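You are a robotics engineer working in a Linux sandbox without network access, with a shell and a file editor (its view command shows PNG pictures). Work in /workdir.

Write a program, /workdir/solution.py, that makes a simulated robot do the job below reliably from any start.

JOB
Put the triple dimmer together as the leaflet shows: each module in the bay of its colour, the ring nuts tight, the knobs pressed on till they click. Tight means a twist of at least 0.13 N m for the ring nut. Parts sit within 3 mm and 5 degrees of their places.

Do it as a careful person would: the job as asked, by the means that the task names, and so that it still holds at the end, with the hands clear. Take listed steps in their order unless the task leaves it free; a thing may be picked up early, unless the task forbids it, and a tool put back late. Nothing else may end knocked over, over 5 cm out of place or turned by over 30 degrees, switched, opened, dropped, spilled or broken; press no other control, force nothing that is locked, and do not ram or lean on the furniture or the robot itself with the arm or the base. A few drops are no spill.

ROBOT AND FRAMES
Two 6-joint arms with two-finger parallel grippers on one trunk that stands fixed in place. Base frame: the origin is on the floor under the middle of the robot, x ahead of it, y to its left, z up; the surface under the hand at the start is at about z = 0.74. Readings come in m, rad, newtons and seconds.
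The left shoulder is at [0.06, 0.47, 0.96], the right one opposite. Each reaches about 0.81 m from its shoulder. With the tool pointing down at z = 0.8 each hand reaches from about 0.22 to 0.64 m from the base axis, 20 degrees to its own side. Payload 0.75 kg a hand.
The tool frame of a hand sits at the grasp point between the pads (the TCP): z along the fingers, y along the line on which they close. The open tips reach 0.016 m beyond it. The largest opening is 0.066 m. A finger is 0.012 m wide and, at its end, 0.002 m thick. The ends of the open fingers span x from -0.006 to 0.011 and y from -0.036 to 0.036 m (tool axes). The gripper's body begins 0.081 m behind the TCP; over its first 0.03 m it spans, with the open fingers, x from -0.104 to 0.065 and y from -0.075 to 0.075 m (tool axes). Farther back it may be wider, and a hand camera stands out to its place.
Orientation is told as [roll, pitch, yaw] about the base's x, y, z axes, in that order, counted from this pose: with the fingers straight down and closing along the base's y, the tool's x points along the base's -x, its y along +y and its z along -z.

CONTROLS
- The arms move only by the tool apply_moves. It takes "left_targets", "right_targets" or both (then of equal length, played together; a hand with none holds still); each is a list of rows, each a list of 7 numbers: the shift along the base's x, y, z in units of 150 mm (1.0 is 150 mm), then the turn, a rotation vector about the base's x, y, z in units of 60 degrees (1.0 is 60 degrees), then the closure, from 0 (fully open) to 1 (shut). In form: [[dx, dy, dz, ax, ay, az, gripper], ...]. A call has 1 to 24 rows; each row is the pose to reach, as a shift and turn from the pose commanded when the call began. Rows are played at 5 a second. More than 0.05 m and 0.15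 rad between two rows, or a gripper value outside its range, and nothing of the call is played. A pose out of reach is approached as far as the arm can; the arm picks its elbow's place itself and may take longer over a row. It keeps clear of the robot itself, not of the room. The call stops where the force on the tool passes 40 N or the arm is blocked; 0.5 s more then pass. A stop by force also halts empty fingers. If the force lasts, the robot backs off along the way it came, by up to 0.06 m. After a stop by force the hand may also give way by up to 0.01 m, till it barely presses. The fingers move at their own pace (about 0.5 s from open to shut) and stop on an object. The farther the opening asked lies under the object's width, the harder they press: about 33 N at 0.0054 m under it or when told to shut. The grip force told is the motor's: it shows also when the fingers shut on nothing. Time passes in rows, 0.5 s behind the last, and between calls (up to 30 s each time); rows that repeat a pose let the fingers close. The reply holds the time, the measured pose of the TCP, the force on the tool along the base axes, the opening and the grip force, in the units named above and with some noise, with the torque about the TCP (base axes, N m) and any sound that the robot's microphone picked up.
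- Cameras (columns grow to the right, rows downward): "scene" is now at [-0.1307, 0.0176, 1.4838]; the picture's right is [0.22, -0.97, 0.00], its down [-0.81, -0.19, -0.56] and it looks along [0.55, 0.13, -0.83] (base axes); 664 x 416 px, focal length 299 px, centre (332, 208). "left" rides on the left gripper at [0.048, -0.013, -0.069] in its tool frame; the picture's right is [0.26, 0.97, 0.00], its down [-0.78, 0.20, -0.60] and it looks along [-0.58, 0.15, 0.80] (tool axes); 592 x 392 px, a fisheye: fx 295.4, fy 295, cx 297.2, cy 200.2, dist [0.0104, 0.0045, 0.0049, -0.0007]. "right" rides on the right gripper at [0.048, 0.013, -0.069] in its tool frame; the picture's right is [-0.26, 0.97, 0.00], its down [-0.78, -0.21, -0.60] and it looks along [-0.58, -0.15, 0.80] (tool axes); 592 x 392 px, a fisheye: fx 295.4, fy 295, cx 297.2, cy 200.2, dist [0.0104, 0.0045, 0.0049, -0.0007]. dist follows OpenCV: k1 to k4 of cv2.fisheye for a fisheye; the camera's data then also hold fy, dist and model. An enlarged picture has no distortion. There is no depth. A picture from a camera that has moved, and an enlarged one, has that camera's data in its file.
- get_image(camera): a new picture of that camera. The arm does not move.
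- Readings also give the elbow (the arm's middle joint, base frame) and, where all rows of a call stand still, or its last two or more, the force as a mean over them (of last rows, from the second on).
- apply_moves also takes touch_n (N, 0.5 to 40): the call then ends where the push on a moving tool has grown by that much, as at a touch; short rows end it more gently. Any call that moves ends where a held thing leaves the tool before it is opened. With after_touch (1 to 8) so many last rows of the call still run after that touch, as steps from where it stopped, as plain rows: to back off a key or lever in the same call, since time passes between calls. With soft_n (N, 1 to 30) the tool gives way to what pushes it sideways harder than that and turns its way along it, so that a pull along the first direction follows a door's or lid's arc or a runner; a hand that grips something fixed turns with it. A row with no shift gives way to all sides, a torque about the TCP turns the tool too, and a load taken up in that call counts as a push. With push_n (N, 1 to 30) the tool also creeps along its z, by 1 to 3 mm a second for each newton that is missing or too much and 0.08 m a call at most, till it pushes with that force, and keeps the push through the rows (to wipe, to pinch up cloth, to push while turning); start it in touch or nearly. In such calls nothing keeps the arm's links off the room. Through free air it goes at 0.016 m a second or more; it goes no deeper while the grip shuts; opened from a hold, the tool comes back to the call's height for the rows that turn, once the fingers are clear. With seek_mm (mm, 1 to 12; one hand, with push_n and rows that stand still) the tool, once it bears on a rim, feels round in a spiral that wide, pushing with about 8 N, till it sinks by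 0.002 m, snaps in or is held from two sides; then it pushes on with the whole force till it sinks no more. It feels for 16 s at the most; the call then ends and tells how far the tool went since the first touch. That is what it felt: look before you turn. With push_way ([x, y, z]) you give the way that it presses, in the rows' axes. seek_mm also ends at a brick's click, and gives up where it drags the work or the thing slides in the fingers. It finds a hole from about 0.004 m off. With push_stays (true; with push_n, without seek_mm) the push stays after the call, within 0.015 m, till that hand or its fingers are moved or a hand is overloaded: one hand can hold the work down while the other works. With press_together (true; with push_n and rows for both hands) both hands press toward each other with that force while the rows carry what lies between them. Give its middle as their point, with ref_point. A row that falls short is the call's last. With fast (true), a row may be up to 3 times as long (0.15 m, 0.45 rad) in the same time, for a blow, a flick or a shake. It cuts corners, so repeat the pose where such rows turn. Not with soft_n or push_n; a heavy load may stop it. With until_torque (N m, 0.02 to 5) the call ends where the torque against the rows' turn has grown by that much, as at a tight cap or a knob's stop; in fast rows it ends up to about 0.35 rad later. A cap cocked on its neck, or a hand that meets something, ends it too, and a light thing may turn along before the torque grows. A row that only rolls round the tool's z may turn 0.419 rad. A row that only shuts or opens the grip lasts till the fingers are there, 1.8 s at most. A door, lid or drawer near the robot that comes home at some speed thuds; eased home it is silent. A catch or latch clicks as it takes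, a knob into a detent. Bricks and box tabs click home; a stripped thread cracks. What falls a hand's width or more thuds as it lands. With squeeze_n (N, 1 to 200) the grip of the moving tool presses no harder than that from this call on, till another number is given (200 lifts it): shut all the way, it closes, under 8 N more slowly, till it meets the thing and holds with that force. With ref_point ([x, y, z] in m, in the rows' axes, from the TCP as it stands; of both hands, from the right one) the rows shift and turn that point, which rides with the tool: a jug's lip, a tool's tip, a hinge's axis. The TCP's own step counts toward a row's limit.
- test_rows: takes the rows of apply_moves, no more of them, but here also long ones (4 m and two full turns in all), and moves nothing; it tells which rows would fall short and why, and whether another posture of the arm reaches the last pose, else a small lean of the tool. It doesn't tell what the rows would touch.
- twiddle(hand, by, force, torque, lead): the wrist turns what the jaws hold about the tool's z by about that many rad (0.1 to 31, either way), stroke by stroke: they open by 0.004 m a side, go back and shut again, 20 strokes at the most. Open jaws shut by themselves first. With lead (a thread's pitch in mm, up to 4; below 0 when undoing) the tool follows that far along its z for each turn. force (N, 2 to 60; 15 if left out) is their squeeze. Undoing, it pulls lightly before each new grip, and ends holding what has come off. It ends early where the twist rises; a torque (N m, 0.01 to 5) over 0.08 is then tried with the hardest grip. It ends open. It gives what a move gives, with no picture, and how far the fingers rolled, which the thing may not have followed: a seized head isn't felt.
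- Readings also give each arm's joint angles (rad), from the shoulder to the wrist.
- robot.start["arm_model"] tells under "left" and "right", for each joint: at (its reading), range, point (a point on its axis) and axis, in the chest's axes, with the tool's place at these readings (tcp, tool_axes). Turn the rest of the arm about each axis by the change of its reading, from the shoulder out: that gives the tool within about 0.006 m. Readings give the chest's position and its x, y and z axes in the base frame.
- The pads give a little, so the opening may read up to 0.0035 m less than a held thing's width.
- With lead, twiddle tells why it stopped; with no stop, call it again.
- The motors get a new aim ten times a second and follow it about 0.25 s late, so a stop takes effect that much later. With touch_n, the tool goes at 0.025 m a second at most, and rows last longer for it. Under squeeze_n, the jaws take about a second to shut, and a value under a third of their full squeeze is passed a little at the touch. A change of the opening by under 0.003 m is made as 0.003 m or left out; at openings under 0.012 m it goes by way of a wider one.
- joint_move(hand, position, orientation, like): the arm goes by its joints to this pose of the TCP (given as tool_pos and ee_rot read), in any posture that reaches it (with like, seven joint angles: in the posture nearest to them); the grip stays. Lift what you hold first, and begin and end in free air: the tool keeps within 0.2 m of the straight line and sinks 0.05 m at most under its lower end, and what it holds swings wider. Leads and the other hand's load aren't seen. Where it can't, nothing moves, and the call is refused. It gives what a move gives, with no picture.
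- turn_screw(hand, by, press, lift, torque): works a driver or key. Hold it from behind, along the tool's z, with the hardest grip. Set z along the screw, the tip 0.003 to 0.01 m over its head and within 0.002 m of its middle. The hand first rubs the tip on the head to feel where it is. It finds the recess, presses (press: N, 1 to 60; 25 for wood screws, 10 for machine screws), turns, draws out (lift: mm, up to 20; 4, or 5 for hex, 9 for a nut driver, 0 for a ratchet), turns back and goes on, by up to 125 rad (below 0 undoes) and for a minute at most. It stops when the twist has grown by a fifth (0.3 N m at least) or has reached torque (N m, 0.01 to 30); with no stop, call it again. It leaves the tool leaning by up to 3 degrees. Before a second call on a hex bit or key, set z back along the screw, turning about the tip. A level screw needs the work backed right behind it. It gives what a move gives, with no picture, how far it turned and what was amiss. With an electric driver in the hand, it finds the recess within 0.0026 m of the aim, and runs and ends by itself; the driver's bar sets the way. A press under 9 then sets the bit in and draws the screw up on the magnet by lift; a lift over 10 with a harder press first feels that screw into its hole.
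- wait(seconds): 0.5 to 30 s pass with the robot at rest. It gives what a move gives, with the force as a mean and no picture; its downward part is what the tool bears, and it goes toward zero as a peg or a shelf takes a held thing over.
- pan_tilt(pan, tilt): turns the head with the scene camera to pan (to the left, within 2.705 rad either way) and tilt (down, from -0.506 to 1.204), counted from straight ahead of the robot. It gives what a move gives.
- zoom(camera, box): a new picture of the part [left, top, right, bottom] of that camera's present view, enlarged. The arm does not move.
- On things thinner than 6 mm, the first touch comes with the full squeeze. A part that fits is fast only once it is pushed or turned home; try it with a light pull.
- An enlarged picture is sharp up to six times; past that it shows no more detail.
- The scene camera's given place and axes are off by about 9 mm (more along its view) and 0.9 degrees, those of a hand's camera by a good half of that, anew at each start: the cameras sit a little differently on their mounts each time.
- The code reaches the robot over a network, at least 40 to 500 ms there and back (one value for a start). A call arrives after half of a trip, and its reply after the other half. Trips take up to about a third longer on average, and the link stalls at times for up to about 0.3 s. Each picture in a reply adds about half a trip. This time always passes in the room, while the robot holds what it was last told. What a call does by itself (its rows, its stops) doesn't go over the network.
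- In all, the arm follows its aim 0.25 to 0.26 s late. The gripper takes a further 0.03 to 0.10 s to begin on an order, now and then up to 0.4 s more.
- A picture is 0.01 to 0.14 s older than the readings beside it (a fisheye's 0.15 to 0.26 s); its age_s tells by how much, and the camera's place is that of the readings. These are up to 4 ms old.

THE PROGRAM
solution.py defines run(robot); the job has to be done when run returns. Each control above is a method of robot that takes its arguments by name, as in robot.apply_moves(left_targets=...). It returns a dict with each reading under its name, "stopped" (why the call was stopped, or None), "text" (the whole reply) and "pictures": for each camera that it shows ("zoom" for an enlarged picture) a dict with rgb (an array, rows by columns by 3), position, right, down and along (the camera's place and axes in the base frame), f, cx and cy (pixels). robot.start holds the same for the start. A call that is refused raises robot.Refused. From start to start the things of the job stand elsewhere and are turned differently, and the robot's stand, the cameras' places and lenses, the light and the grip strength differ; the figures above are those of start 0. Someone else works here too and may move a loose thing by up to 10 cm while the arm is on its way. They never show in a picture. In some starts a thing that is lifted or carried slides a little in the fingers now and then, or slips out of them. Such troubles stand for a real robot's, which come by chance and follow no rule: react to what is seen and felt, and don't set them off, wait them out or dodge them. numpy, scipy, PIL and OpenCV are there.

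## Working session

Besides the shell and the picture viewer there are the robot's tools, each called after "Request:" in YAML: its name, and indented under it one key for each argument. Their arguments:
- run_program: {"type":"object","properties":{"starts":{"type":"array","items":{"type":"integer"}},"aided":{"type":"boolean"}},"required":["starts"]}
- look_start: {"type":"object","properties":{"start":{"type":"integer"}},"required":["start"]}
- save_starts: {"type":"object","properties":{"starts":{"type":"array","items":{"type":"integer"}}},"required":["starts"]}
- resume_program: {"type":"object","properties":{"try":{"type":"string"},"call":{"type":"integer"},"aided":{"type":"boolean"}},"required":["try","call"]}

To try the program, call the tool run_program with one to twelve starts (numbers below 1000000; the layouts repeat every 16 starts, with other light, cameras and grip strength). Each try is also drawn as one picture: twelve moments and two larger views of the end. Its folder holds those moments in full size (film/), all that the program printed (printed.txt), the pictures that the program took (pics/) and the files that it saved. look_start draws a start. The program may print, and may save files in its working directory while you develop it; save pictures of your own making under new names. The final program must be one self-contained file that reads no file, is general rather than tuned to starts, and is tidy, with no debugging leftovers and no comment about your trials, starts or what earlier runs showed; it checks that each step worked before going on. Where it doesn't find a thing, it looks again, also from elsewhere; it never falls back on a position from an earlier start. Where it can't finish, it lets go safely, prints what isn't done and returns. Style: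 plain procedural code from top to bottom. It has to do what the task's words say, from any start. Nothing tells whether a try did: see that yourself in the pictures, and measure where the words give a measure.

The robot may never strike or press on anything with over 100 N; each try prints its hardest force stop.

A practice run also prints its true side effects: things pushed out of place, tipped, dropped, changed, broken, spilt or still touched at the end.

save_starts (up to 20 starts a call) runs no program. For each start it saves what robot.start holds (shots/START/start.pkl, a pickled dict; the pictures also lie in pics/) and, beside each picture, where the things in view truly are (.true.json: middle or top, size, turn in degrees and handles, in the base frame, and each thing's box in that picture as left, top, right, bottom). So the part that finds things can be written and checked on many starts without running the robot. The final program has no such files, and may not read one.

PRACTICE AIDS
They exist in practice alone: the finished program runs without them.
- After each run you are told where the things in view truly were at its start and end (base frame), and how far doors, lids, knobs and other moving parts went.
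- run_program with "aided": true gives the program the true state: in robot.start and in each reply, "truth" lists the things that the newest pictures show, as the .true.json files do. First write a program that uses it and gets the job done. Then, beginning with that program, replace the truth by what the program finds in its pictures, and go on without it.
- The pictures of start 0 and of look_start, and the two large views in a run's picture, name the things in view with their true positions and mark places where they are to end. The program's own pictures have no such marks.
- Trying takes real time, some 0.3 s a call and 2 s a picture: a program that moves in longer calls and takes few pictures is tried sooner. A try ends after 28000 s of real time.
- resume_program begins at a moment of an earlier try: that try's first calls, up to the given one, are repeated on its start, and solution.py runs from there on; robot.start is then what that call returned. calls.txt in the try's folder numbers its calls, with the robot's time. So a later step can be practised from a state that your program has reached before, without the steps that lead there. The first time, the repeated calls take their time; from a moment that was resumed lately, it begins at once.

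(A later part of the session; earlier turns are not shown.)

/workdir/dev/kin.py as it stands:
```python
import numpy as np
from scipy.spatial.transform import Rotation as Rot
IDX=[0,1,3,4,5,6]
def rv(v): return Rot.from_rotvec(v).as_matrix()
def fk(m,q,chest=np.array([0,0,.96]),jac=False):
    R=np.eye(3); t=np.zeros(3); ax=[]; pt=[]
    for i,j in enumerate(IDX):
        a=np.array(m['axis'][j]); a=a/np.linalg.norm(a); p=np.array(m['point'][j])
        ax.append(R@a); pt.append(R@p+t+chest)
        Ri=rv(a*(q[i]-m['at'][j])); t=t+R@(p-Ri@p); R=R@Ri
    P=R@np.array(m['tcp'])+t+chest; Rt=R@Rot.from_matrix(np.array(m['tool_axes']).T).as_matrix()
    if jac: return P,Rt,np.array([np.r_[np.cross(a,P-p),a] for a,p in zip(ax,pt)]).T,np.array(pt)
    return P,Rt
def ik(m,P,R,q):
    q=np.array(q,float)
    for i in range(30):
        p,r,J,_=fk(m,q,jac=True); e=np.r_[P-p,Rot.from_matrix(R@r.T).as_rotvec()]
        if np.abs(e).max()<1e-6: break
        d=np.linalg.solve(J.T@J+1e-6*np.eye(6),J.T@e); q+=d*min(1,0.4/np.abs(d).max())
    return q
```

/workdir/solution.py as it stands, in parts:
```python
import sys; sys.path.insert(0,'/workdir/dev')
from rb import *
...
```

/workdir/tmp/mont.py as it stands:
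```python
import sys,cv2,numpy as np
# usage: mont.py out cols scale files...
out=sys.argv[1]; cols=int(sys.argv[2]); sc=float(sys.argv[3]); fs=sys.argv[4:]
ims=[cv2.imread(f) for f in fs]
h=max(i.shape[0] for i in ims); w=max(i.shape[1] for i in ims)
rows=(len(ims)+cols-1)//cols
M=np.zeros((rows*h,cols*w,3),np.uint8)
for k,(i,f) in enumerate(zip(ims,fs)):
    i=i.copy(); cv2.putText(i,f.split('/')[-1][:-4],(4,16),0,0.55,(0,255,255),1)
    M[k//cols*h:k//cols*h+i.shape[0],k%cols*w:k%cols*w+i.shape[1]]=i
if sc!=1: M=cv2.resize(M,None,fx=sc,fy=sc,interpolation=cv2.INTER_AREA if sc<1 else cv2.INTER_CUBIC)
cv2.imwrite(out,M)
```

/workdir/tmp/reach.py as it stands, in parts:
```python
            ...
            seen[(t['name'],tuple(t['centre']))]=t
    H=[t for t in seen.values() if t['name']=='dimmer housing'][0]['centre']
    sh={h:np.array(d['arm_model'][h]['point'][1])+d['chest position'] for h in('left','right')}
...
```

View /workdir/tmp/m.png

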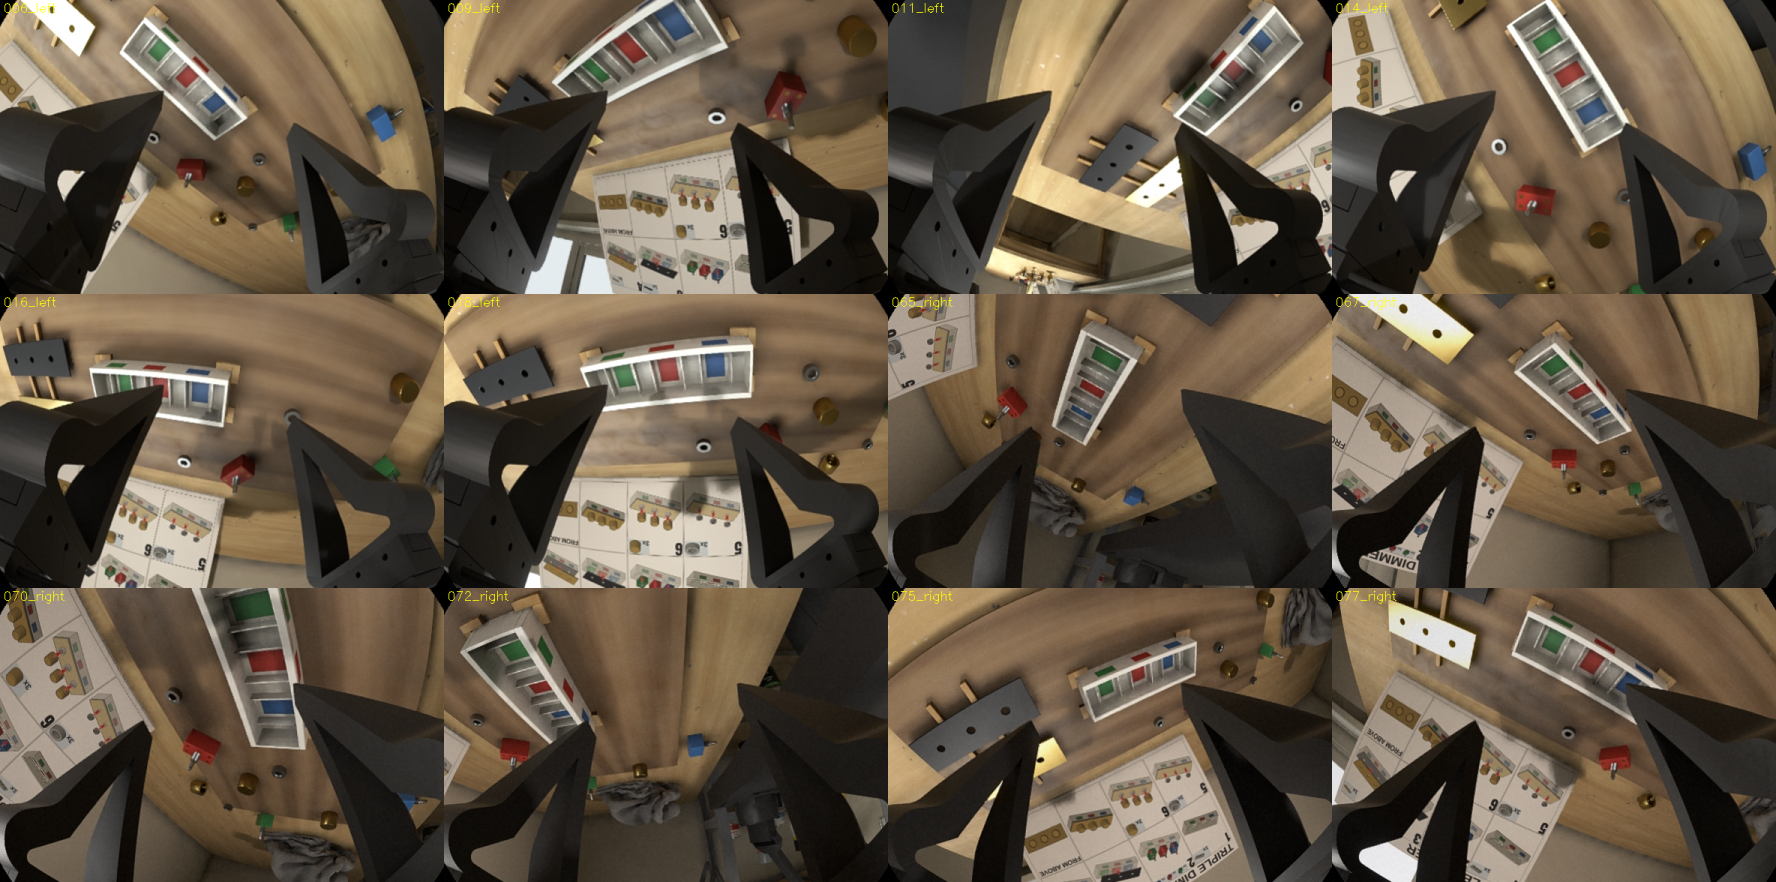

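View /workdir/tmp/a.png

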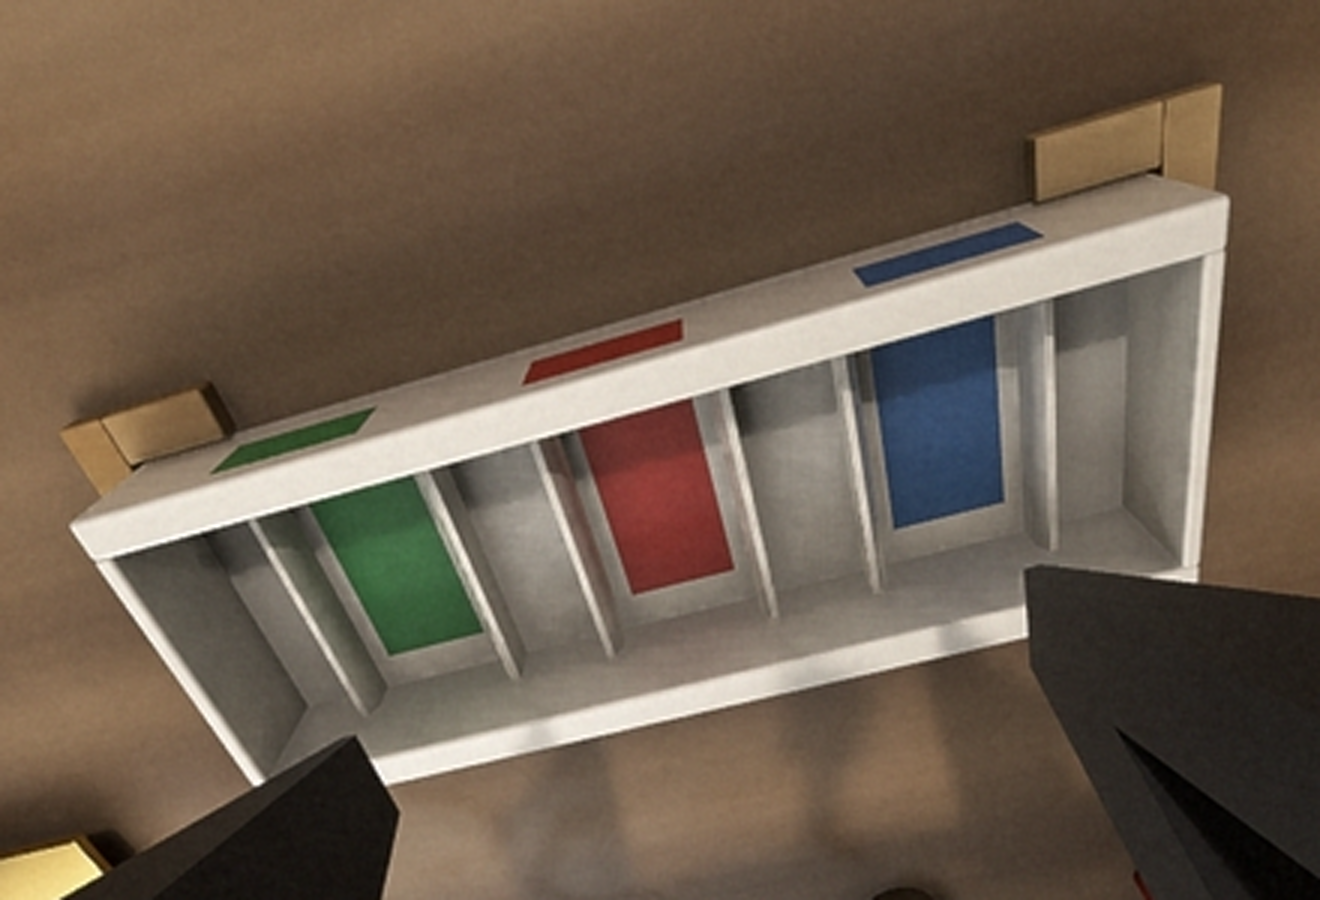

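```bash
cd /workdir; cat > tmp/geo1.py <<'E'
import numpy as np,cv2,json
np.set_printoptions(precision=1,suppress=True)
c=json.load(open('runs/003_start0/pics/004_zoom.json')); K=np.array([[c['f'],0,c['cx']],[0,c['f'],c['cy']],[0,0,1]])
def o(p): return np.array([(p[0]+.5)/3+60,(p[1]+.5)/3+150])
def inter(a,b,c,d):
    l=np.cross([*a,1],[*b,1]); m=np.cross([*c,1],[*d,1]); x=np.cross(l,m); return x[:2]/x[2]
P=[(72,525),(1228,198),inter((1228,198),(1199,570),(385,785),(1030,637)),inter((72,525),(255,783),(385,785),(1030,637))]
X=np.array([[-29,-84,30],[-29,84,30],[29,84,30],[29,-84,30]],float)
ok,r,t=cv2.solvePnP(X,np.array([o(p) for p in P]),K,None,flags=cv2.SOLVEPNP_IPPE); r,t=cv2.solvePnPRefineLM(X,np.array([o(p) for p in P]),K,None,r,t)
R=cv2.Rodrigues(r)[0]; C=(-R.T@t).ravel(); print(C, (np.array(c['position'])-[.43,-.03,.752])*1000); print(cv2.projectPoints(X,r,t,K,None)[0][:,0]-np.array([o(p) for p in P]))
print(np.degrees(cv2.Rodrigues(R.T@np.array([c['right'],c['down'],c['along']]))[0].ravel()))
def bp(p,ax,v):
    d=R.T@np.linalg.solve(K,[*o(p),1]); return C+d*(v-C[ax])/d[ax]
for n,p in dict(in1=(112,560),in2=(1204,257),in3=(1183,567),in4=(1030,606)).items(): print(n,bp(p,2,30))
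for p in[(213,472),(240,443),(377,407),(360,432),(523,384),(528,362),(683,320),(683,339),(854,268),(866,286),(1043,235),(1021,222),(1150,174),(132,466)]: print('front',bp(p,0,-29))
for z in (2,3,4):
  for p in[(388,656),(482,632),(632,595),(734,569),(895,529),(1004,501),(305,708),(1123,511)]: print('floor',z,bp(p,2,z))
for p in[(362,714),(517,678),(612,656),(773,617),(878,592),(1055,549),(305,708),(1123,511),(386,690)]: print('rib',bp(p,0,23))
E
python3 tmp/geo1.py
```

```text
[-61.3  19.4 171.3] [-56.2  13.  176.8]
[[ 0.1 -0.1]
 [ 0.2 -0.3]
 [-0.5  0.3]
 [ 0.2  0.2]]
[ 0.4 -2.7  0.6]
in1 [-22.6 -81.8  30. ]
in2 [-22.8  81.4  30. ]
in3 [22.4 81.6 30. ]
in4 [23.  57.2 30. ]
front [-29.  -63.5  22.3]
front [-29.  -64.6   7.8]
front [-29.  -39.1  10.3]
front [-29.  -38.4  23.4]
front [-29.  -12.6  22.5]
front [-29.  -13.4   9.3]
front [-29.   12.   11.1]
front [-29.   11.9  22.9]
front [-29.   38.8   9.3]
front [-29.   38.5  22.4]
front [-29.   63.   22.1]
front [-29.   63.3  10.6]
front [-29.   84.3   3.6]
front [-29.  -88.    1.5]
floor 2 [ 17. -62.   2.]
floor 2 [ 16.9 -41.7   2. ]
floor 2 [ 17.  -10.7   2. ]
floor 2 [16.9  9.7  2. ]
floor 2 [16.9 40.6  2. ]
floor 2 [16.8 60.8  2. ]
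floor 2 [ 23.8 -84.1   2. ]
floor 2 [24.4 82.3  2. ]
floor 3 [ 16.5 -61.5   3. ]
floor 3 [ 16.4 -41.3   3. ]
floor 3 [ 16.5 -10.5   3. ]
floor 3 [16.4  9.8  3. ]
floor 3 [16.4 40.5  3. ]
floor 3 [16.3 60.5  3. ]
floor 3 [ 23.3 -83.5   3. ]
floor 3 [23.9 81.9  3. ]
floor 4 [ 16.1 -61.    4. ]
floor 4 [ 16. -41.   4.]
floor 4 [ 16.1 -10.3   4. ]
floor 4 [15.9  9.8  4. ]
floor 4 [16.  40.4  4. ]
floor 4 [15.8 60.3  4. ]
floor 4 [ 22.8 -82.9   4. ]
floor 4 [23.4 81.5  4. ]
rib [ 23. -68.  12.]
rib [ 23.  -35.3  12.5]
rib [ 23.  -16.1  12.9]
rib [23.  15.2 12.8]
rib [23.  34.8 12.9]
rib [23.  66.6 12.8]
rib [ 23.  -83.1   3.6]
rib [23.  81.2  4.8]
rib [ 23.  -64.8   4.4]
```

```bash
cd /workdir
cat > dev/vis0.py <<'E'
import numpy as np, cv2
from scipy.spatial.transform import Rotation as Rot
from scipy.spatial import ConvexHull
np.set_printoptions(precision=4, suppress=True, linewidth=170)
def rv(v): return Rot.from_rotvec(v).as_matrix()
def frame(R=np.eye(3),p=(0,0,0)):
    T=np.eye(4); T[:3,:3]=R; T[:3,3]=p; return T
def put(T,X): return X@T[:3,:3].T+T[:3,3]
inv=np.linalg.inv
def camT(p): return frame(Rot.from_matrix(np.array([p['right'],p['down'],p['along']]).T).as_matrix(),p['position'])
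def pix(p,c):
    if p.get('model')=='fisheye':
        r=np.maximum(np.hypot(c[...,0],c[...,1]),1e-9); t=np.arctan2(r,c[...,2]); k=p['dist']
        s=t*(1+k[0]*t**2+k[1]*t**4+k[2]*t**6+k[3]*t**8)/r
        return np.stack([p['cx']+p['f']*c[...,0]*s,p['cy']+p['fy']*c[...,1]*s],-1)-0.5
    z=np.maximum(c[...,2],1e-4)
    return np.stack([p['cx']+p['f']*c[...,0]/z,p['cy']+p.get('fy',p['f'])*c[...,1]/z],-1)-0.5
def sample(img,u):
    s=u.shape[:-1]; u=u.reshape(-1,2).astype(np.float32); n=len(u); w=1024; m=-(-n//w)*w
    v=np.zeros((m,2),np.float32); v[:n]=u
    o=cv2.remap(img,v.reshape(-1,w,2),None,cv2.INTER_LINEAR,borderMode=cv2.BORDER_REPLICATE)
    return o.reshape(m,-1)[:n].reshape(*s,-1)
def hull(V):
    return np.unique(np.round(ConvexHull(V).equations,7),axis=0)
def corners(lo,hi): return np.array([[x,y,z] for x in(lo[0],hi[0]) for y in(lo[1],hi[1]) for z in(lo[2],hi[2])])
def hidden(P,eye,solids,skin=0.0003):
    out=np.zeros(len(P),bool)
    for E in solids:
        a=P@E[:,:3].T+E[:,3]+skin; b=eye@E[:,:3].T+E[:,3]+skin; d=b-a
        t=-a/np.where(np.abs(d)<1e-12,1e-12,d)
        out|=np.maximum(np.where(d<0,t,0).max(1),0)<np.minimum(np.where(d>=0,t,1).min(1),1)
    return out
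def seg(a,b,step=0.003):
    a=np.array(a,float); b=np.array(b,float); L=np.linalg.norm(b-a); n=max(2,int(L/step))
    return np.c_[a+np.outer((np.arange(n)+.5)/n,b-a),np.tile((b-a)/L,(n,1))]
def loop(V,step=0.003): return np.vstack([seg(V[i],V[(i+1)%len(V)],step) for i in range(len(V))])
def rect(x,y,z,c=(0,0)): return [(c[0]+a*x,c[1]+b*y,z) for a,b in((-1,-1),(-1,1),(1,1),(1,-1))]
def prep(p):
    if 'img' not in p: p['img']=cv2.GaussianBlur(np.sqrt(p['rgb'].astype(np.float32)/255+0.01),(0,0),0.7)
    return p['img']
def normals(p,T,E):
    c=put(T,E[:,:3]); u=pix(p,c); t=pix(p,c+1e-4*E[:,3:6]@T[:3,:3].T)-u; t/=np.linalg.norm(t,axis=1)[:,None]+1e-12
    return c,u,t,np.c_[-t[:,1],t[:,0]]
def inside(p,u,m=4):
    h,w=p['rgb'].shape[:2]; ok=(u[...,0]>m)&(u[...,0]<w-m)&(u[...,1]>m)&(u[...,1]<h-m)
    if p.get('model')=='fisheye': ok&=np.hypot(u[...,0]-296,u[...,1]-196)<310
    return ok
def find_edges(p,u,t,n,reach):
    s=np.arange(-reach-1.5,reach+1.6,0.5)
    prof=sample(prep(p),u[:,None,None]+s[None,:,None,None]*n[:,None,None]+np.array([-1.5,0,1.5])[None,None,:,None]*t[:,None,None]).mean(2)
    g=np.linalg.norm(prof[:,4:]-prof[:,:-4],axis=2); s=s[2:-2]
    pk=(g[:,1:-1]>=g[:,2:])&(g[:,1:-1]>g[:,:-2])
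    sc=pk*np.tanh(g[:,1:-1]/0.08)*np.exp(-.5*(s[1:-1]/(0.7*reach))**2)
    k=sc.argmax(1)+1; i=np.arange(len(u)); a,b,c=g[i,k-1],g[i,k],g[i,k+1]
    return s[k]+0.5*np.clip(.5*(a-c)/np.minimum(a-2*b+c,-1e-9),-1,1), np.tanh((b/0.06)**2)*(sc.max(1)>0)
def twist(x): return frame(rv(x[3:]),x[:3])
def untwist(T): return np.r_[T[:3,3],Rot.from_matrix(T[:3,:3]).as_rotvec()]
def fit(p,T,edges,T0,sig,reaches=(8,6,4,3,2,2,1.5,1.5)):
    W=np.diag(1/np.array(sig)**2)
    for reach in reaches:
        E=edges(T); c,u,t,n=normals(p,T,E); ok=inside(p,u); E,u,t,n=E[ok],u[ok],t[ok],n[ok]
        d,w=find_edges(p,u,t,n,reach); goal=u+d[:,None]*n
        for it in range(3):
            u=pix(p,put(T,E[:,:3])); r=((goal-u)*n).sum(1)
            J=np.stack([((pix(p,put(T@twist(e*1e-5),E[:,:3]))-u)*n).sum(1)/1e-5 for e in np.eye(6)],1)
            ww=w/(1+(r/(0.3*reach))**2)
            H=J.T@(J*ww[:,None]); x=np.linalg.solve(H+W,J.T@(ww*r)-W@untwist(inv(T0)@T)); T=T@twist(x)
    return T,H,(w*(np.abs(r)<0.7)).sum()/len(r),(E,goal,n,ww,r)
def draw(p,T,E,sc=2,col=(0,255,0),im=None):
    if im is None: im=cv2.resize(p['rgb'][:,:,::-1].copy(),None,fx=sc,fy=sc,interpolation=cv2.INTER_CUBIC)
    for q in pix(p,put(T,E[:,:3])): 
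        if np.abs(q).max()<5000: cv2.circle(im,tuple(np.round(((q+.5)*sc-.5)*16).astype(int)),12,col,-1,cv2.LINE_AA,4)
    return im
E
cat > tmp/cal1.py <<'E'
import sys; sys.path.insert(0,'/workdir/dev')
from vis0 import *
import pickle
from scipy.optimize import least_squares
R0=np.diag([-1.,1.,-1.])
G=dict(ix=22.8,iy=81.6,fz=4.,pitch=51.,px=16.,py=10.,wy=12.5,w0=10.,w1=22.)
def housing(G):
    g={k:v/1000 for k,v in G.items()}
    E=[loop(rect(.029,.084,.03)),loop(rect(g['ix'],g['iy'],.03))]
    for k in(-1,0,1):
        y=k*g['pitch']; E.append(loop(rect(g['px'],g['py'],g['fz'],(0,y)),.002))
        E.append(loop([(-.029,y-g['wy'],g['w0']),(-.029,y+g['wy'],g['w0']),(-.029,y+g['wy'],g['w1']),(-.029,y-g['wy'],g['w1'])],.002))
    for x,y,_ in rect(.029,.084,0): E.append(seg((x,y,.010),(x,y,.03),.002))
    E.append(seg((-.029,-.06,0),(-.029,.06,0))); E.append(seg((.029,-.06,0),(.029,.06,0)))
    return np.vstack(E)
SOL=[hull(corners(*b)) for b in [((-.029,-.084,0),(-.0228,.084,.03)),((.0228,-.084,0),(.029,.084,.03)),((-.029,-.084,0),(.029,-.0816,.03)),((-.029,.0816,0),(.029,.084,.03)),((-.029,-.084,0),(.029,.084,.004))]]
for k in(-1,0,1):
    for s in(-1,1): SOL.append(hull(corners((-.023,k*.051+s*.0157-.002,0),(.023,k*.051+s*.0157+.002,.0135))))
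def mkedges(p,E0,idx=False):
    dark=cv2.dilate(cv2.morphologyEx((cv2.GaussianBlur(p['rgb'],(0,0),1).max(2)<62).astype(np.uint8),cv2.MORPH_OPEN,np.ones((5,5))),np.ones((9,9))).astype(np.float32)
    def edges(T):
        eye=inv(T)[:3,3]; ok=~hidden(E0[:,:3],eye,SOL,.0001)
        ok&=sample(dark,pix(p,put(T,E0[:,:3])))[:,0]<.5
        if eye[0]>-.04: ok&=~((np.abs(E0[:,0]+.029)<1e-6)&(E0[:,2]<.025)&(np.abs(E0[:,1])<.08))
        ok&=~((np.abs(np.abs(E0[:,0])-.029)<1e-6)&(np.abs(E0[:,1])>.083)&(E0[:,2]<.0299)&(np.sign(E0[:,0])*eye[0]>.029)&(np.sign(E0[:,1])*eye[1]>.084))
        return np.c_[E0,np.arange(len(E0))][ok]
    return edges
def coarse(p,T,E):
    img=prep(p); b=cv2.GaussianBlur(img,(0,0),1.3); gx=cv2.Sobel(b,-1,1,0)/8; gy=cv2.Sobel(b,-1,0,1)/8
    g=np.dstack([(gx*gx).sum(2),(gx*gy).sum(2),(gy*gy).sum(2)]); out=[]
    E=E[::2]; d=np.stack(np.meshgrid(np.arange(-45,46,2.),np.arange(-45,46,2.)),-1).reshape(-1,2)
    for a in(-.06,-.03,0,.03,.06):
      for s in(.94,1,1.06):
        T1=T@twist(np.r_[0,0,0,0,0,a]); T1[:3,3]*=s
        c,u,t,n=normals(p,T1,E); v=sample(g,u[None]+d[:,None])
        sc=np.tanh(np.sqrt(np.maximum(v[...,0]*n[:,0]**2+2*v[...,1]*n[:,0]*n[:,1]+v[...,2]*n[:,1]**2,0))/.03).mean(1)
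        k=sc.argmax(); out.append((sc[k],frame(rv([-d[k,1]/p['f'],d[k,0]/p['f'],0]))@T1))
    return sorted(out,key=lambda o:-o[0])
if __name__=='__main__':
  res=[]; ims=[]
  E0=housing(G)
  for run in sys.argv[1:]:
    for L in pickle.load(open(f'runs/{run}/log.pkl','rb')):
        if L['tag']!='cal': continue
        p=L['pic']; Hc=[t for t in L['truth'] if t['name']=='dimmer housing']; Hw=frame(p=[.43,-.03,.752])
        T0=inv(camT(p))@Hw; ed=mkedges(p,E0)
        best=max((fit(p,T1,ed,T0,[.03]*3+[.1]*3,(4,3,3,2,2,1.5,1.5)) for _,T1 in coarse(p,T0,ed(T0))[:4]),key=lambda o:o[2])
        T,H,q,ex=best; C=Hw@inv(T); Cr=camT(p)
        print(run,L['cam'],'q %.2f'%q,len(ex[0]),'rms %.2f'%np.sqrt((ex[3]*ex[4]**2).sum()/ex[3].sum()),'dp',np.round((C[:3,3]-Cr[:3,3])*1000,1),'dr',np.round(np.degrees(Rot.from_matrix(C[:3,:3]@Cr[:3,:3].T).as_rotvec()),1),'dr tool',np.round(np.degrees(Rot.from_matrix(Cr[:3,:3].T@C[:3,:3]).as_rotvec()),1))
        res.append(dict(run=run,cam=L['cam'],T=T,H=H,q=q,ex=ex,read=L['read'],pic={k:v for k,v in p.items() if k not in('img','rgb')}))
        if len(ims)<4: ims.append(draw(p,T,ex[0],1.5))
  pickle.dump(res,open('tmp/cal1.pkl','wb')); cv2.imwrite('tmp/m.png',np.vstack([np.hstack(ims[:2]),np.hstack(ims[2:4])]))
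E
time python3 tmp/cal1.py 006_start0 006_start7 | cut -c10- | awk 'NR<=11 || (NR>22 && NR<=33) || (NR>44&&NR<50) || (NR>66&&NR<72)'
```

```text
0 left q 0.81 552 rms 0.31 dp [-9.4 -2.7 16.7] dr [-1.7  0.6 -3.2] dr tool [ 2.1 -2.4  1.8]
0 left q 0.73 460 rms 0.37 dp [-10.2   3.   13.2] dr [-0.6 -2.  -1.8] dr tool [-1.7 -1.3  1.6]
0 left q 0.80 438 rms 0.28 dp [-5.7  6.5 13.4] dr [-2.9  0.  -3. ] dr tool [-2.2 -3.3  1.2]
0 left q 0.77 427 rms 0.33 dp [-2.7  9.5 17. ] dr [-3.9 -1.8 -2.1] dr tool [ 2.7 -3.8  1. ]
0 left q 0.76 441 rms 0.34 dp [-8.   1.1 16. ] dr [-1.9 -0.3 -2.6] dr tool [ 0.3 -3.2  0.8]
0 left q 0.78 533 rms 0.32 dp [-9.4  4.3 13.6] dr [-2.4 -0.  -3.4] dr tool [-0.2 -4.1  0.7]
0 left q 0.73 389 rms 0.31 dp [-9.2  4.7 11.7] dr [-1.8 -0.3 -2.8] dr tool [-1.3 -3.   0.6]
0 left q 0.75 487 rms 0.33 dp [-9.4  2.1 14.6] dr [-1.7 -0.1 -2.7] dr tool [ 0.3 -3.1  0.6]
0 left q 0.88 451 rms 0.31 dp [-2.8  7.5 16.5] dr [-3.1 -2.5 -1.4] dr tool [ 0.8 -4.1  0.7]
0 left q 0.80 511 rms 0.31 dp [-8.1 -0.8 16.3] dr [-2.4  0.6 -3.3] dr tool [ 1.6 -3.5  1.5]
0 left q 0.78 445 rms 0.34 dp [-9.   5.  12.8] dr [-1.7 -0.8 -2.5] dr tool [-1.6 -2.5  0.9]
0 right q 0.90 396 rms 0.27 dp [-5.   2.7 -1.1] dr [-0.6 -3.1  0.4] dr tool [ 1.4 -0.8 -2.7]
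0 right q 0.81 509 rms 0.28 dp [-4.8  4.2 -4. ] dr [ 0.4 -2.7  1.2] dr tool [-2.1 -0.1 -2.1]
0 right q 0.91 398 rms 0.27 dp [-6.   4.9 -3.9] dr [ 1.1 -2.6  2. ] dr tool [-2.5 -0.4 -2.4]
0 right q 0.77 378 rms 0.25 dp [-7.   1.5 -3.1] dr [-1.2 -2.7  0.1] dr tool [ 1.1 -1.3 -2.4]
0 right q 0.81 513 rms 0.30 dp [-5.6  7.5 -0.3] dr [-0.1 -2.5  0.6] dr tool [-2.   1.4 -0.8]
0 right q 0.77 484 rms 0.29 dp [-4.6  5.4 -4. ] dr [ 0.7 -2.4  1.2] dr tool [-2.7  0.1 -0.6]
0 right q 0.86 192 rms 0.25 dp [-4.2  8.4 -0.6] dr [ 0.9 -2.1  1.9] dr tool [0.1 3.  0.5]
0 right q 0.81 369 rms 0.27 dp [-4.5  5.4 -4.9] dr [ 0.4 -2.8  0.6] dr tool [-1.8  2.2  0.5]
0 right q 0.84 443 rms 0.26 dp [-7.6  1.5 -4.7] dr [ 0.8 -3.   0.4] dr tool [-0.7 -1.9 -2.4]
0 right q 0.77 476 rms 0.31 dp [-4.9  6.4 -3.1] dr [ 0.9 -2.2  1.1] dr tool [-2.3  1.3  0.2]
0 right q 0.82 491 rms 0.32 dp [-6.2  2.2 -4. ] dr [ 1.2 -3.1  1.5] dr tool [-1.2 -1.4 -3.2]
7 left q 0.72 547 rms 0.37 dp [-5.3  0.8  9. ] dr [-1.8  1.2  2.1] dr tool [ 1.8  1.4 -2. ]
7 left q 0.69 416 rms 0.36 dp [-0.7  4.4  5.5] dr [-2.9 -0.   2.7] dr tool [-2.   0.7 -3.4]
7 left q 0.73 408 rms 0.34 dp [ 0.1 -0.9  7.2] dr [-2.   1.3  2.4] dr tool [-1.3  0.1 -3.1]
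7 left q 0.70 402 rms 0.40 dp [ 0.7 12.2  8.5] dr [-3.5  1.2  2.4] dr tool [ 3.3  0.1 -2.9]
7 left q 0.68 429 rms 0.37 dp [-1.7  5.1  7.3] dr [-2.5  0.5  2.4] dr tool [ 0.6 -0.3 -3.4]
7 right q 0.83 372 rms 0.32 dp [0.9 3.9 1.9] dr [ 0.5 -1.7  1.3] dr tool [-0.3  0.  -2.2]
7 right q 0.75 500 rms 0.33 dp [4.7 0.5 2.5] dr [-0.1 -2.4  1.2] dr tool [-1.5 -0.2 -2.2]
7 right q 0.83 370 rms 0.29 dp [4.  5.1 5.6] dr [ 0.8 -2.3  1.6] dr tool [-2.1 -0.5 -2.1]
7 right q 0.79 359 rms 0.26 dp [ 4.   1.8 -0.3] dr [-0.4 -1.6  1.5] dr tool [ 0.7  0.6 -2.1]
7 right q 0.74 473 rms 0.35 dp [-1.9 -5.6 -0.9] dr [-0.8 -2.2  0.9] dr tool [-1.8  1.  -1.5]
real	0m48.586s
user	0m49.619s
sys	0m3.232s
```

View /workdir/tmp/m.png

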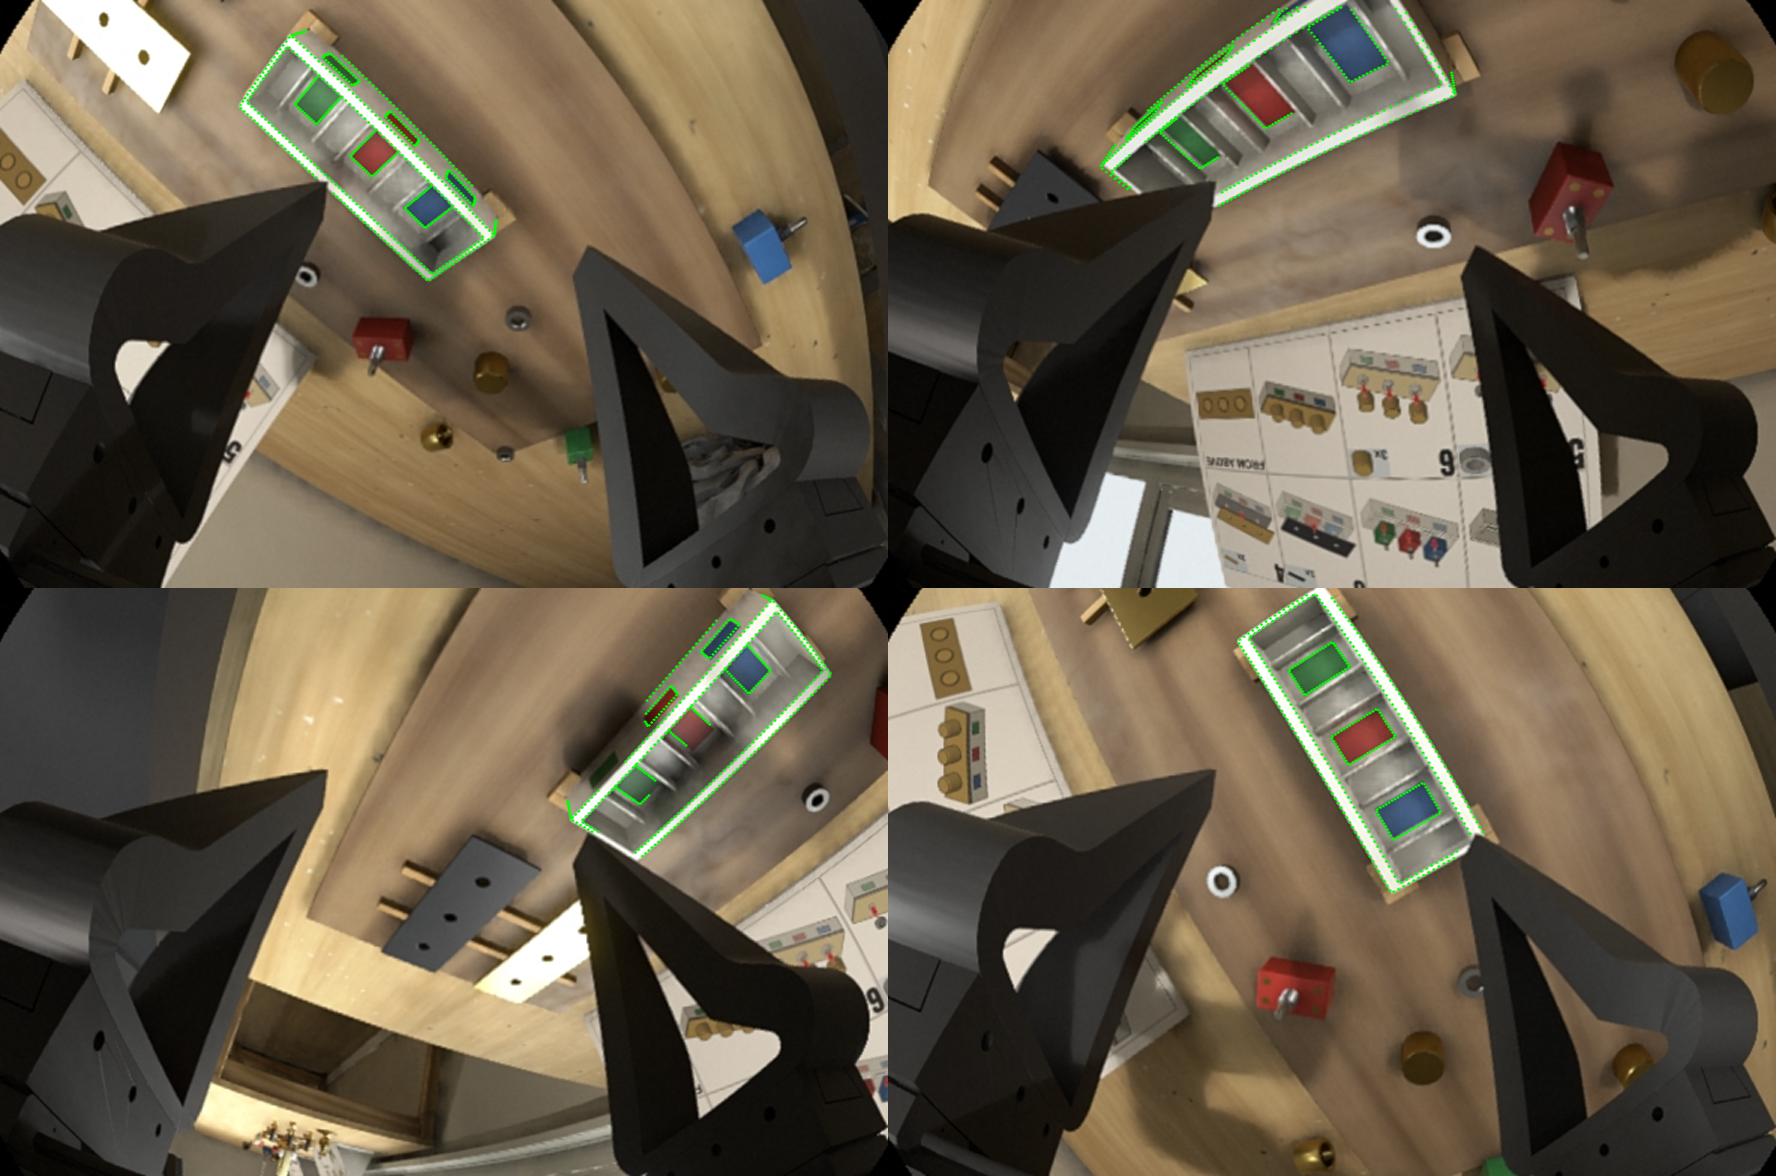

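```bash
cd /workdir; cat > tmp/cal2.py <<'E'
import sys; sys.path.insert(0,'/workdir/dev'); sys.path.insert(0,'/workdir/tmp')
from vis0 import *
import kin, pickle, cal1
from scipy.optimize import least_squares
res=pickle.load(open('tmp/cal1.pkl','rb'))
G=cal1.G; keys=list(G); E0=cal1.housing(G)
D=[]
for k in keys:
    g=dict(G); g[k]+=1e-4*(1 if k not in('py','px','w1') else 1); e=cal1.housing(g)
    if e.shape!=E0.shape: g[k]-=2e-4; e=cal1.housing(g); D.append(-(e-E0)[:,:3]/1e-4)
    else: D.append((e-E0)[:,:3]/1e-4)
D=np.array(D)
for run in('006_start0','006_start7'):
  for cam in('left','right'):
    A=np.zeros((len(keys)+4,)*2); b=np.zeros(len(keys)+4)
    for r in res:
        if r['run']!=run or r['cam']!=cam or r['q']<.6: continue
        E,goal,n,w,rr=r['ex']; p=r['pic']; T=r['T']; u=pix(p,put(T,E[:,:3])); idx=E[:,6].astype(int)
        rr=((goal-u)*n).sum(1)
        J=np.stack([((pix(p,put(T@twist(e*1e-5),E[:,:3]))-u)*n).sum(1)/1e-5 for e in np.eye(6)],1)
        K=[((pix(p,put(T,E[:,:3]+d[idx]*.01))-u)*n).sum(1)/.01 for d in D]
        c=u-[p['cx'],p['cy']]
        K+=[(c*n).sum(1)/295,n[:,0],n[:,1],(c*n).sum(1)/295*(c**2).sum(1)/295**2]
        K=np.stack(K,1); s=np.sqrt(w)[:,None]; J=J*s;K=K*s; y=rr*s[:,0]
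        Kp=K-J@np.linalg.lstsq(J,K,rcond=None)[0]; A+=Kp.T@Kp; b+=Kp.T@y
    x=np.linalg.solve(A,b); print(run,cam,{k:round(G[k]+v,2) for k,v in zip(keys,x)},'df dcx dcy dk',x[-4:].round(2))
E
python3 tmp/cal2.py | sed 's/np.float64//g'
cat > tmp/cal3.py <<'E'
import sys; sys.path.insert(0,'/workdir/dev'); sys.path.insert(0,'/workdir/tmp')
from vis0 import *
import kin, pickle
from scipy.optimize import least_squares
res=pickle.load(open('tmp/cal1.pkl','rb')); R0=np.diag([-1.,1.,-1.])
for run in('006_start0','006_start7'):
  st=pickle.load(open('shots/%s/start.pkl'%run.split('start')[1],'rb'))
  for cam in('left','right'):
    m=st['arm_model'][cam]; data=[]; qp=None
    for r in res:
        if r['run']!=run or r['cam']!=cam: continue
        rd=r['read']; P=np.array(rd[cam+'_tool_pos']); R=Rot.from_euler('xyz',rd[cam+'_ee_rot']).as_matrix()@R0
        q=np.array(rd[cam+'_joint angles'])[kin.IDX]; p,Rk,J,pts=kin.fk(m,q,jac=True)
        M=inv(frame(R,P))@camT(r['pic'])
        # gravity torque features: unit weights at elbow, wrist, tool
        ax=J[3:].T; g=np.array([0,0,-1.])
        tq=lambda X,n:np.array([ax[j]@np.cross(X-pts[j],g) if j<n else 0 for j in range(6)])
        tau=tq(pts[2],2)*1.0+tq(pts[4],3)*1.0+tq(p-0.11*Rk[:,2]-0.015*Rk[:,0],6)*1.0
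        dirn=np.sign(q-qp) if qp is not None else np.zeros(6); qp=q
        if r['q']>.6: data.append((q,M,frame(p=[.43,-.03,.752])@inv(r['T']),tau,dirn,frame(R,P)@inv(frame(Rk,p)),r))
    print(run,cam,len(data),'fk err',np.abs([untwist(d[5])[3:] for d in data]).max().round(4),np.std([untwist(d[1]) for d in data],0))
    def resid(x,mode):
        o=[]
        for q,M,C,tau,dirn,_,r in data:
            dq=x[:6].copy()
            if 'g' in mode: dq+=x[12:18]*tau
            if 'b' in mode: dq+=x[18:24]*dirn
            if 's' in mode: dq+=x[24:30]*np.tanh(tau/.005)
            if 'k' in mode: dq+=x[30:36]*(q-np.mean([d[0] for d in data],0))
            p,Rk=kin.fk(m,q+dq); F=frame(Rk,p)@M@twist(x[6:12])
            if 'w' in mode: F=twist(x[36:42])@F
            e=untwist(inv(r['T'])@inv(F)@frame(p=[.43,-.03,.752])); o.append(np.r_[e[:3]*1000,np.degrees(e[3:])])
        return np.array(o)
    for mode in('','g','gb','gs','gk','gw','gbs'):
        f=lambda x:np.r_[(resid(x,mode)*[2,2,2,5,5,5]).ravel(),x/np.r_[[.05]*6,[.005]*3,[.01]*3,[.2]*6,[.02]*18,[.01]*6]]
        x=least_squares(f,np.zeros(42),method='lm').x; e=resid(x,mode)
        print('  %-4s'%mode,'rms',np.sqrt((e**2).mean(0)).round(2),'off',np.degrees(x[:6]).round(1),'cam',(x[6:9]*1000).round(1),np.degrees(x[9:12]).round(1), *( ['g',x[12:18].round(3)] if mode=='g' else []),*(['b',np.degrees(x[18:24]).round(2)] if 'b' in mode else []),*(['s',np.degrees(x[24:30]).round(2)] if 's' in mode else []),*(['k',x[30:36].round(3)] if 'k' in mode else []))
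E
time python3 tmp/cal3.py
```

```text
006_start0 left {'ix': (22.6), 'iy': (81.17), 'fz': (3.74), 'pitch': (50.44), 'px': (15.98), 'py': (9.97), 'wy': (12.18), 'w0': (11.58), 'w1': (24.43)} df dcx dcy dk [-4.49 -0.11 -0.49  0.2 ]
006_start0 right {'ix': (22.72), 'iy': (81.31), 'fz': (3.98), 'pitch': (50.29), 'px': (15.98), 'py': (9.97), 'wy': (12.13), 'w0': (11.47), 'w1': (24.17)} df dcx dcy dk [-1.06  2.55 -0.31  0.02]
006_start7 left {'ix': (22.49), 'iy': (81.03), 'fz': (3.68), 'pitch': (50.35), 'px': (15.94), 'py': (9.87), 'wy': (12.09), 'w0': (11.74), 'w1': (24.35)} df dcx dcy dk [-6.38 -0.4  -2.47 -0.02]
006_start7 right {'ix': (22.63), 'iy': (81.2), 'fz': (3.81), 'pitch': (50.4), 'px': (15.93), 'py': (9.91), 'wy': (12.1), 'w0': (11.66), 'w1': (24.29)} df dcx dcy dk [-0.79  3.   -0.78 -0.3 ]
006_start0 left 22 fk err 0.0024 [0.0006 0.0007 0.0004 0.0011 0.001  0.0009]
       rms [0.81 0.98 1.04 0.65 0.33 0.3 ] off [-0.2 -0.8  1.2  1.9 -1.9 -3.7] cam [ -1.3   3.6 -14.1] [-0.5 -0.  -0. ]
  g    rms [0.7  0.79 0.78 0.65 0.29 0.22] off [-0.2 -2.8  1.5  1.8 -1.9 -3.6] cam [-2.2  1.2 -9.9] [-0.4  0.   0.1] g [ 0.     0.015  0.006  0.201  0.059 -0.14 ]
  gb   rms [0.59 0.77 0.73 0.65 0.29 0.2 ] off [-0.2 -3.2  1.9  1.8 -1.9 -3.6] cam [-2.3  0.8 -9.1] [-0.4  0.   0.1] b [ 0.05 -0.02 -0.01  0.04  0.03 -0.09]
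  gs   rms [0.73 0.78 0.78 0.65 0.29 0.22] off [-0.2 -2.3  1.3  1.8 -1.9 -3.6] cam [ -2.2   1.3 -10.1] [-0.4  0.   0.1] s [ 0.   -0.37  0.21  0.06  0.02 -0.14]
  gk   rms [0.53 0.54 0.75 0.63 0.26 0.24] off [-0.2 -1.4  0.8  1.8 -1.6 -3.5] cam [-2.4 -1.1 -6.7] [-0.4  0.   0.2] k [ 0.016  0.02  -0.001  0.009 -0.008 -0.002]
  gw   rms [0.49 0.48 0.63 0.58 0.25 0.17] off [-0.4 -1.8  0.6  1.8 -1.5 -4. ] cam [ -2.4   1.8 -11.1] [-0.4  0.1  0.3]
  gbs  rms [0.6  0.75 0.74 0.65 0.29 0.21] off [-0.2 -2.7  1.6  1.8 -1.9 -3.6] cam [-2.3  0.8 -9.2] [-0.4  0.   0.1] b [ 0.05 -0.02 -0.01  0.07  0.03 -0.08] s [ 0.   -0.43  0.26  0.09  0.01 -0.08]
006_start0 right 22 fk err 0.0025 [0.0002 0.0003 0.0001 0.0014 0.0017 0.0008]
       rms [0.9  0.77 0.92 0.25 0.31 0.19] off [ 1.  -0.8  1.4 -1.7 -2.7  0.5] cam [ 2.  -2.7  1.6] [-0.  -0.2 -0.1]
  g    rms [0.86 0.74 0.68 0.28 0.25 0.18] off [ 1.1 -1.6  1.4 -1.8 -2.6  0.6] cam [ 2.1 -3.2  2.7] [ 0.  -0.1 -0.1] g [0.    0.008 0.003 0.076 0.004 0.085]
  gb   rms [0.68 0.58 0.63 0.27 0.25 0.19] off [ 1.1 -1.8  1.8 -1.8 -2.5  0.7] cam [ 2.3 -3.8  3.5] [ 0.  -0.1 -0.1] b [ 0.09 -0.02 -0.03  0.04  0.    0.02]
  gs   rms [0.83 0.77 0.68 0.28 0.25 0.19] off [ 1.1 -1.4  1.1 -1.8 -2.6  0.6] cam [ 2.1 -3.2  2.6] [ 0.  -0.1 -0.1] s [ 0.   -0.22  0.18 -0.01 -0.06  0.07]
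  gk   rms [0.44 0.58 0.62 0.29 0.25 0.19] off [ 1.1 -1.4  2.  -1.8 -2.4  0.7] cam [ 2.4 -4.5  4.8] [ 0.  -0.1 -0.1] k [ 0.018  0.01   0.003 -0.     0.004  0.001]
  gw   rms [0.59 0.57 0.6  0.24 0.18 0.15] off [ 0.9 -0.6  0.7 -1.8 -2.4  0.4] cam [ 2.3 -2.8  2.3] [ 0.1 -0.1 -0.1]
  gbs  rms [0.66 0.59 0.63 0.27 0.24 0.2 ] off [ 1.1 -1.6  1.5 -1.8 -2.5  0.7] cam [ 2.2 -3.9  3.5] [ 0.  -0.2 -0.1] b [ 0.09 -0.02 -0.03  0.05 -0.    0.01] s [ 0.   -0.26  0.24 -0.06 -0.02  0.05]
006_start7 left 22 fk err 0.0023 [0.0004 0.0007 0.0003 0.0007 0.0008 0.0006]
       rms [1.16 1.3  1.08 0.69 0.51 0.64] off [-0.6 -0.8  1.   2.5 -1.5  0.9] cam [ 4.4  2.2 -3.4] [-0.6  0.3 -0. ]
  g    rms [1.05 1.19 1.05 0.73 0.5  0.6 ] off [-0.6 -1.9  1.3  2.4 -1.4  1. ] cam [ 3.8  0.3 -0.5] [-0.6  0.4  0. ] g [ 0.     0.007  0.001  0.157  0.026 -0.016]
  gb   rms [0.98 1.14 0.97 0.73 0.49 0.61] off [-0.5 -2.5  1.8  2.3 -1.3  1.1] cam [ 3.7 -0.2  0.4] [-0.6  0.3  0.1] b [ 0.05 -0.04  0.01  0.07  0.05  0.01]
  gs   rms [1.02 1.21 1.06 0.72 0.5  0.6 ] off [-0.5 -1.6  1.1  2.4 -1.3  1. ] cam [ 3.8  0.3 -0.5] [-0.6  0.4  0.1] s [ 0.   -0.26  0.17 -0.04 -0.06  0.  ]
  gk   rms [0.89 0.91 1.02 0.7  0.47 0.64] off [-0.6 -0.6  0.   2.3 -1.1  1.1] cam [ 3.7 -1.7  2.6] [-0.7  0.3  0.1] k [ 0.015  0.027  0.008  0.016  0.004 -0.001]
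  gw   rms [0.91 1.02 1.1  0.57 0.42 0.56] off [-1.1  0.7 -0.1  2.4 -0.8  0.6] cam [ 3.8  2.7 -2.5] [-0.4  0.3  0.2]
  gbs  rms [0.95 1.15 0.98 0.73 0.49 0.6 ] off [-0.5 -2.2  1.5  2.3 -1.3  1.1] cam [ 3.7 -0.2  0.5] [-0.6  0.3  0.1] b [ 0.05 -0.04  0.01  0.05  0.05  0.01] s [ 0.   -0.35  0.24 -0.05 -0.05  0.05]
006_start7 right 22 fk err 0.003 [0.0002 0.0002 0.0002 0.0007 0.001  0.0007]
       rms [0.54 0.73 0.85 0.51 0.24 0.2 ] off [ 1.1 -0.5  0.5 -2.4 -1.   1. ] cam [-6.5  2.6  2.1] [-0.6 -0.1  0.1]
  g    rms [0.57 0.66 0.72 0.5  0.23 0.16] off [ 1.1 -1.1  0.1 -2.5 -1.   1. ] cam [-6.4  2.   3.4] [-0.6 -0.1  0.1] g [ 0.     0.006  0.015  0.089  0.07  -0.138]
  gb   rms [0.49 0.59 0.68 0.49 0.23 0.16] off [ 1.1 -1.3  0.7 -2.4 -0.9  1. ] cam [-6.3  1.7  3.7] [-0.7 -0.1  0. ] b [ 0.04 -0.03  0.01 -0.03  0.04  0.03]
  gs   rms [0.6  0.6  0.69 0.49 0.23 0.16] off [ 1.1 -0.9 -0.1 -2.5 -1.   1. ] cam [-6.3  2.1  3.3] [-0.6 -0.1  0.1] s [ 0.   -0.15 -0.01  0.17 -0.04 -0.1 ]
  gk   rms [0.37 0.53 0.68 0.5  0.24 0.14] off [ 1.2 -2.2  0.3 -2.4 -0.8  1. ] cam [-6.3  1.1  4.7] [-0.6 -0.1  0.1] k [ 0.013 -0.004  0.004 -0.002  0.001  0.001]
  gw   rms [0.53 0.48 0.6  0.46 0.23 0.16] off [ 1.4 -1.1 -0.6 -2.7 -0.8  1. ] cam [-5.9  2.2  2.5] [-0.7 -0.2  0. ]
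  gbs  rms [0.53 0.53 0.65 0.48 0.23 0.16] off [ 1.1 -1.1  0.4 -2.4 -0.9  1. ] cam [-6.3  1.8  3.5] [-0.7 -0.1  0.1] b [ 0.03 -0.03  0.01 -0.04  0.05  0.03] s [ 0.   -0.18  0.07  0.16 -0.03 -0.13]
real	1m3.415s
user	1m3.398s
sys	0m0.083s
```

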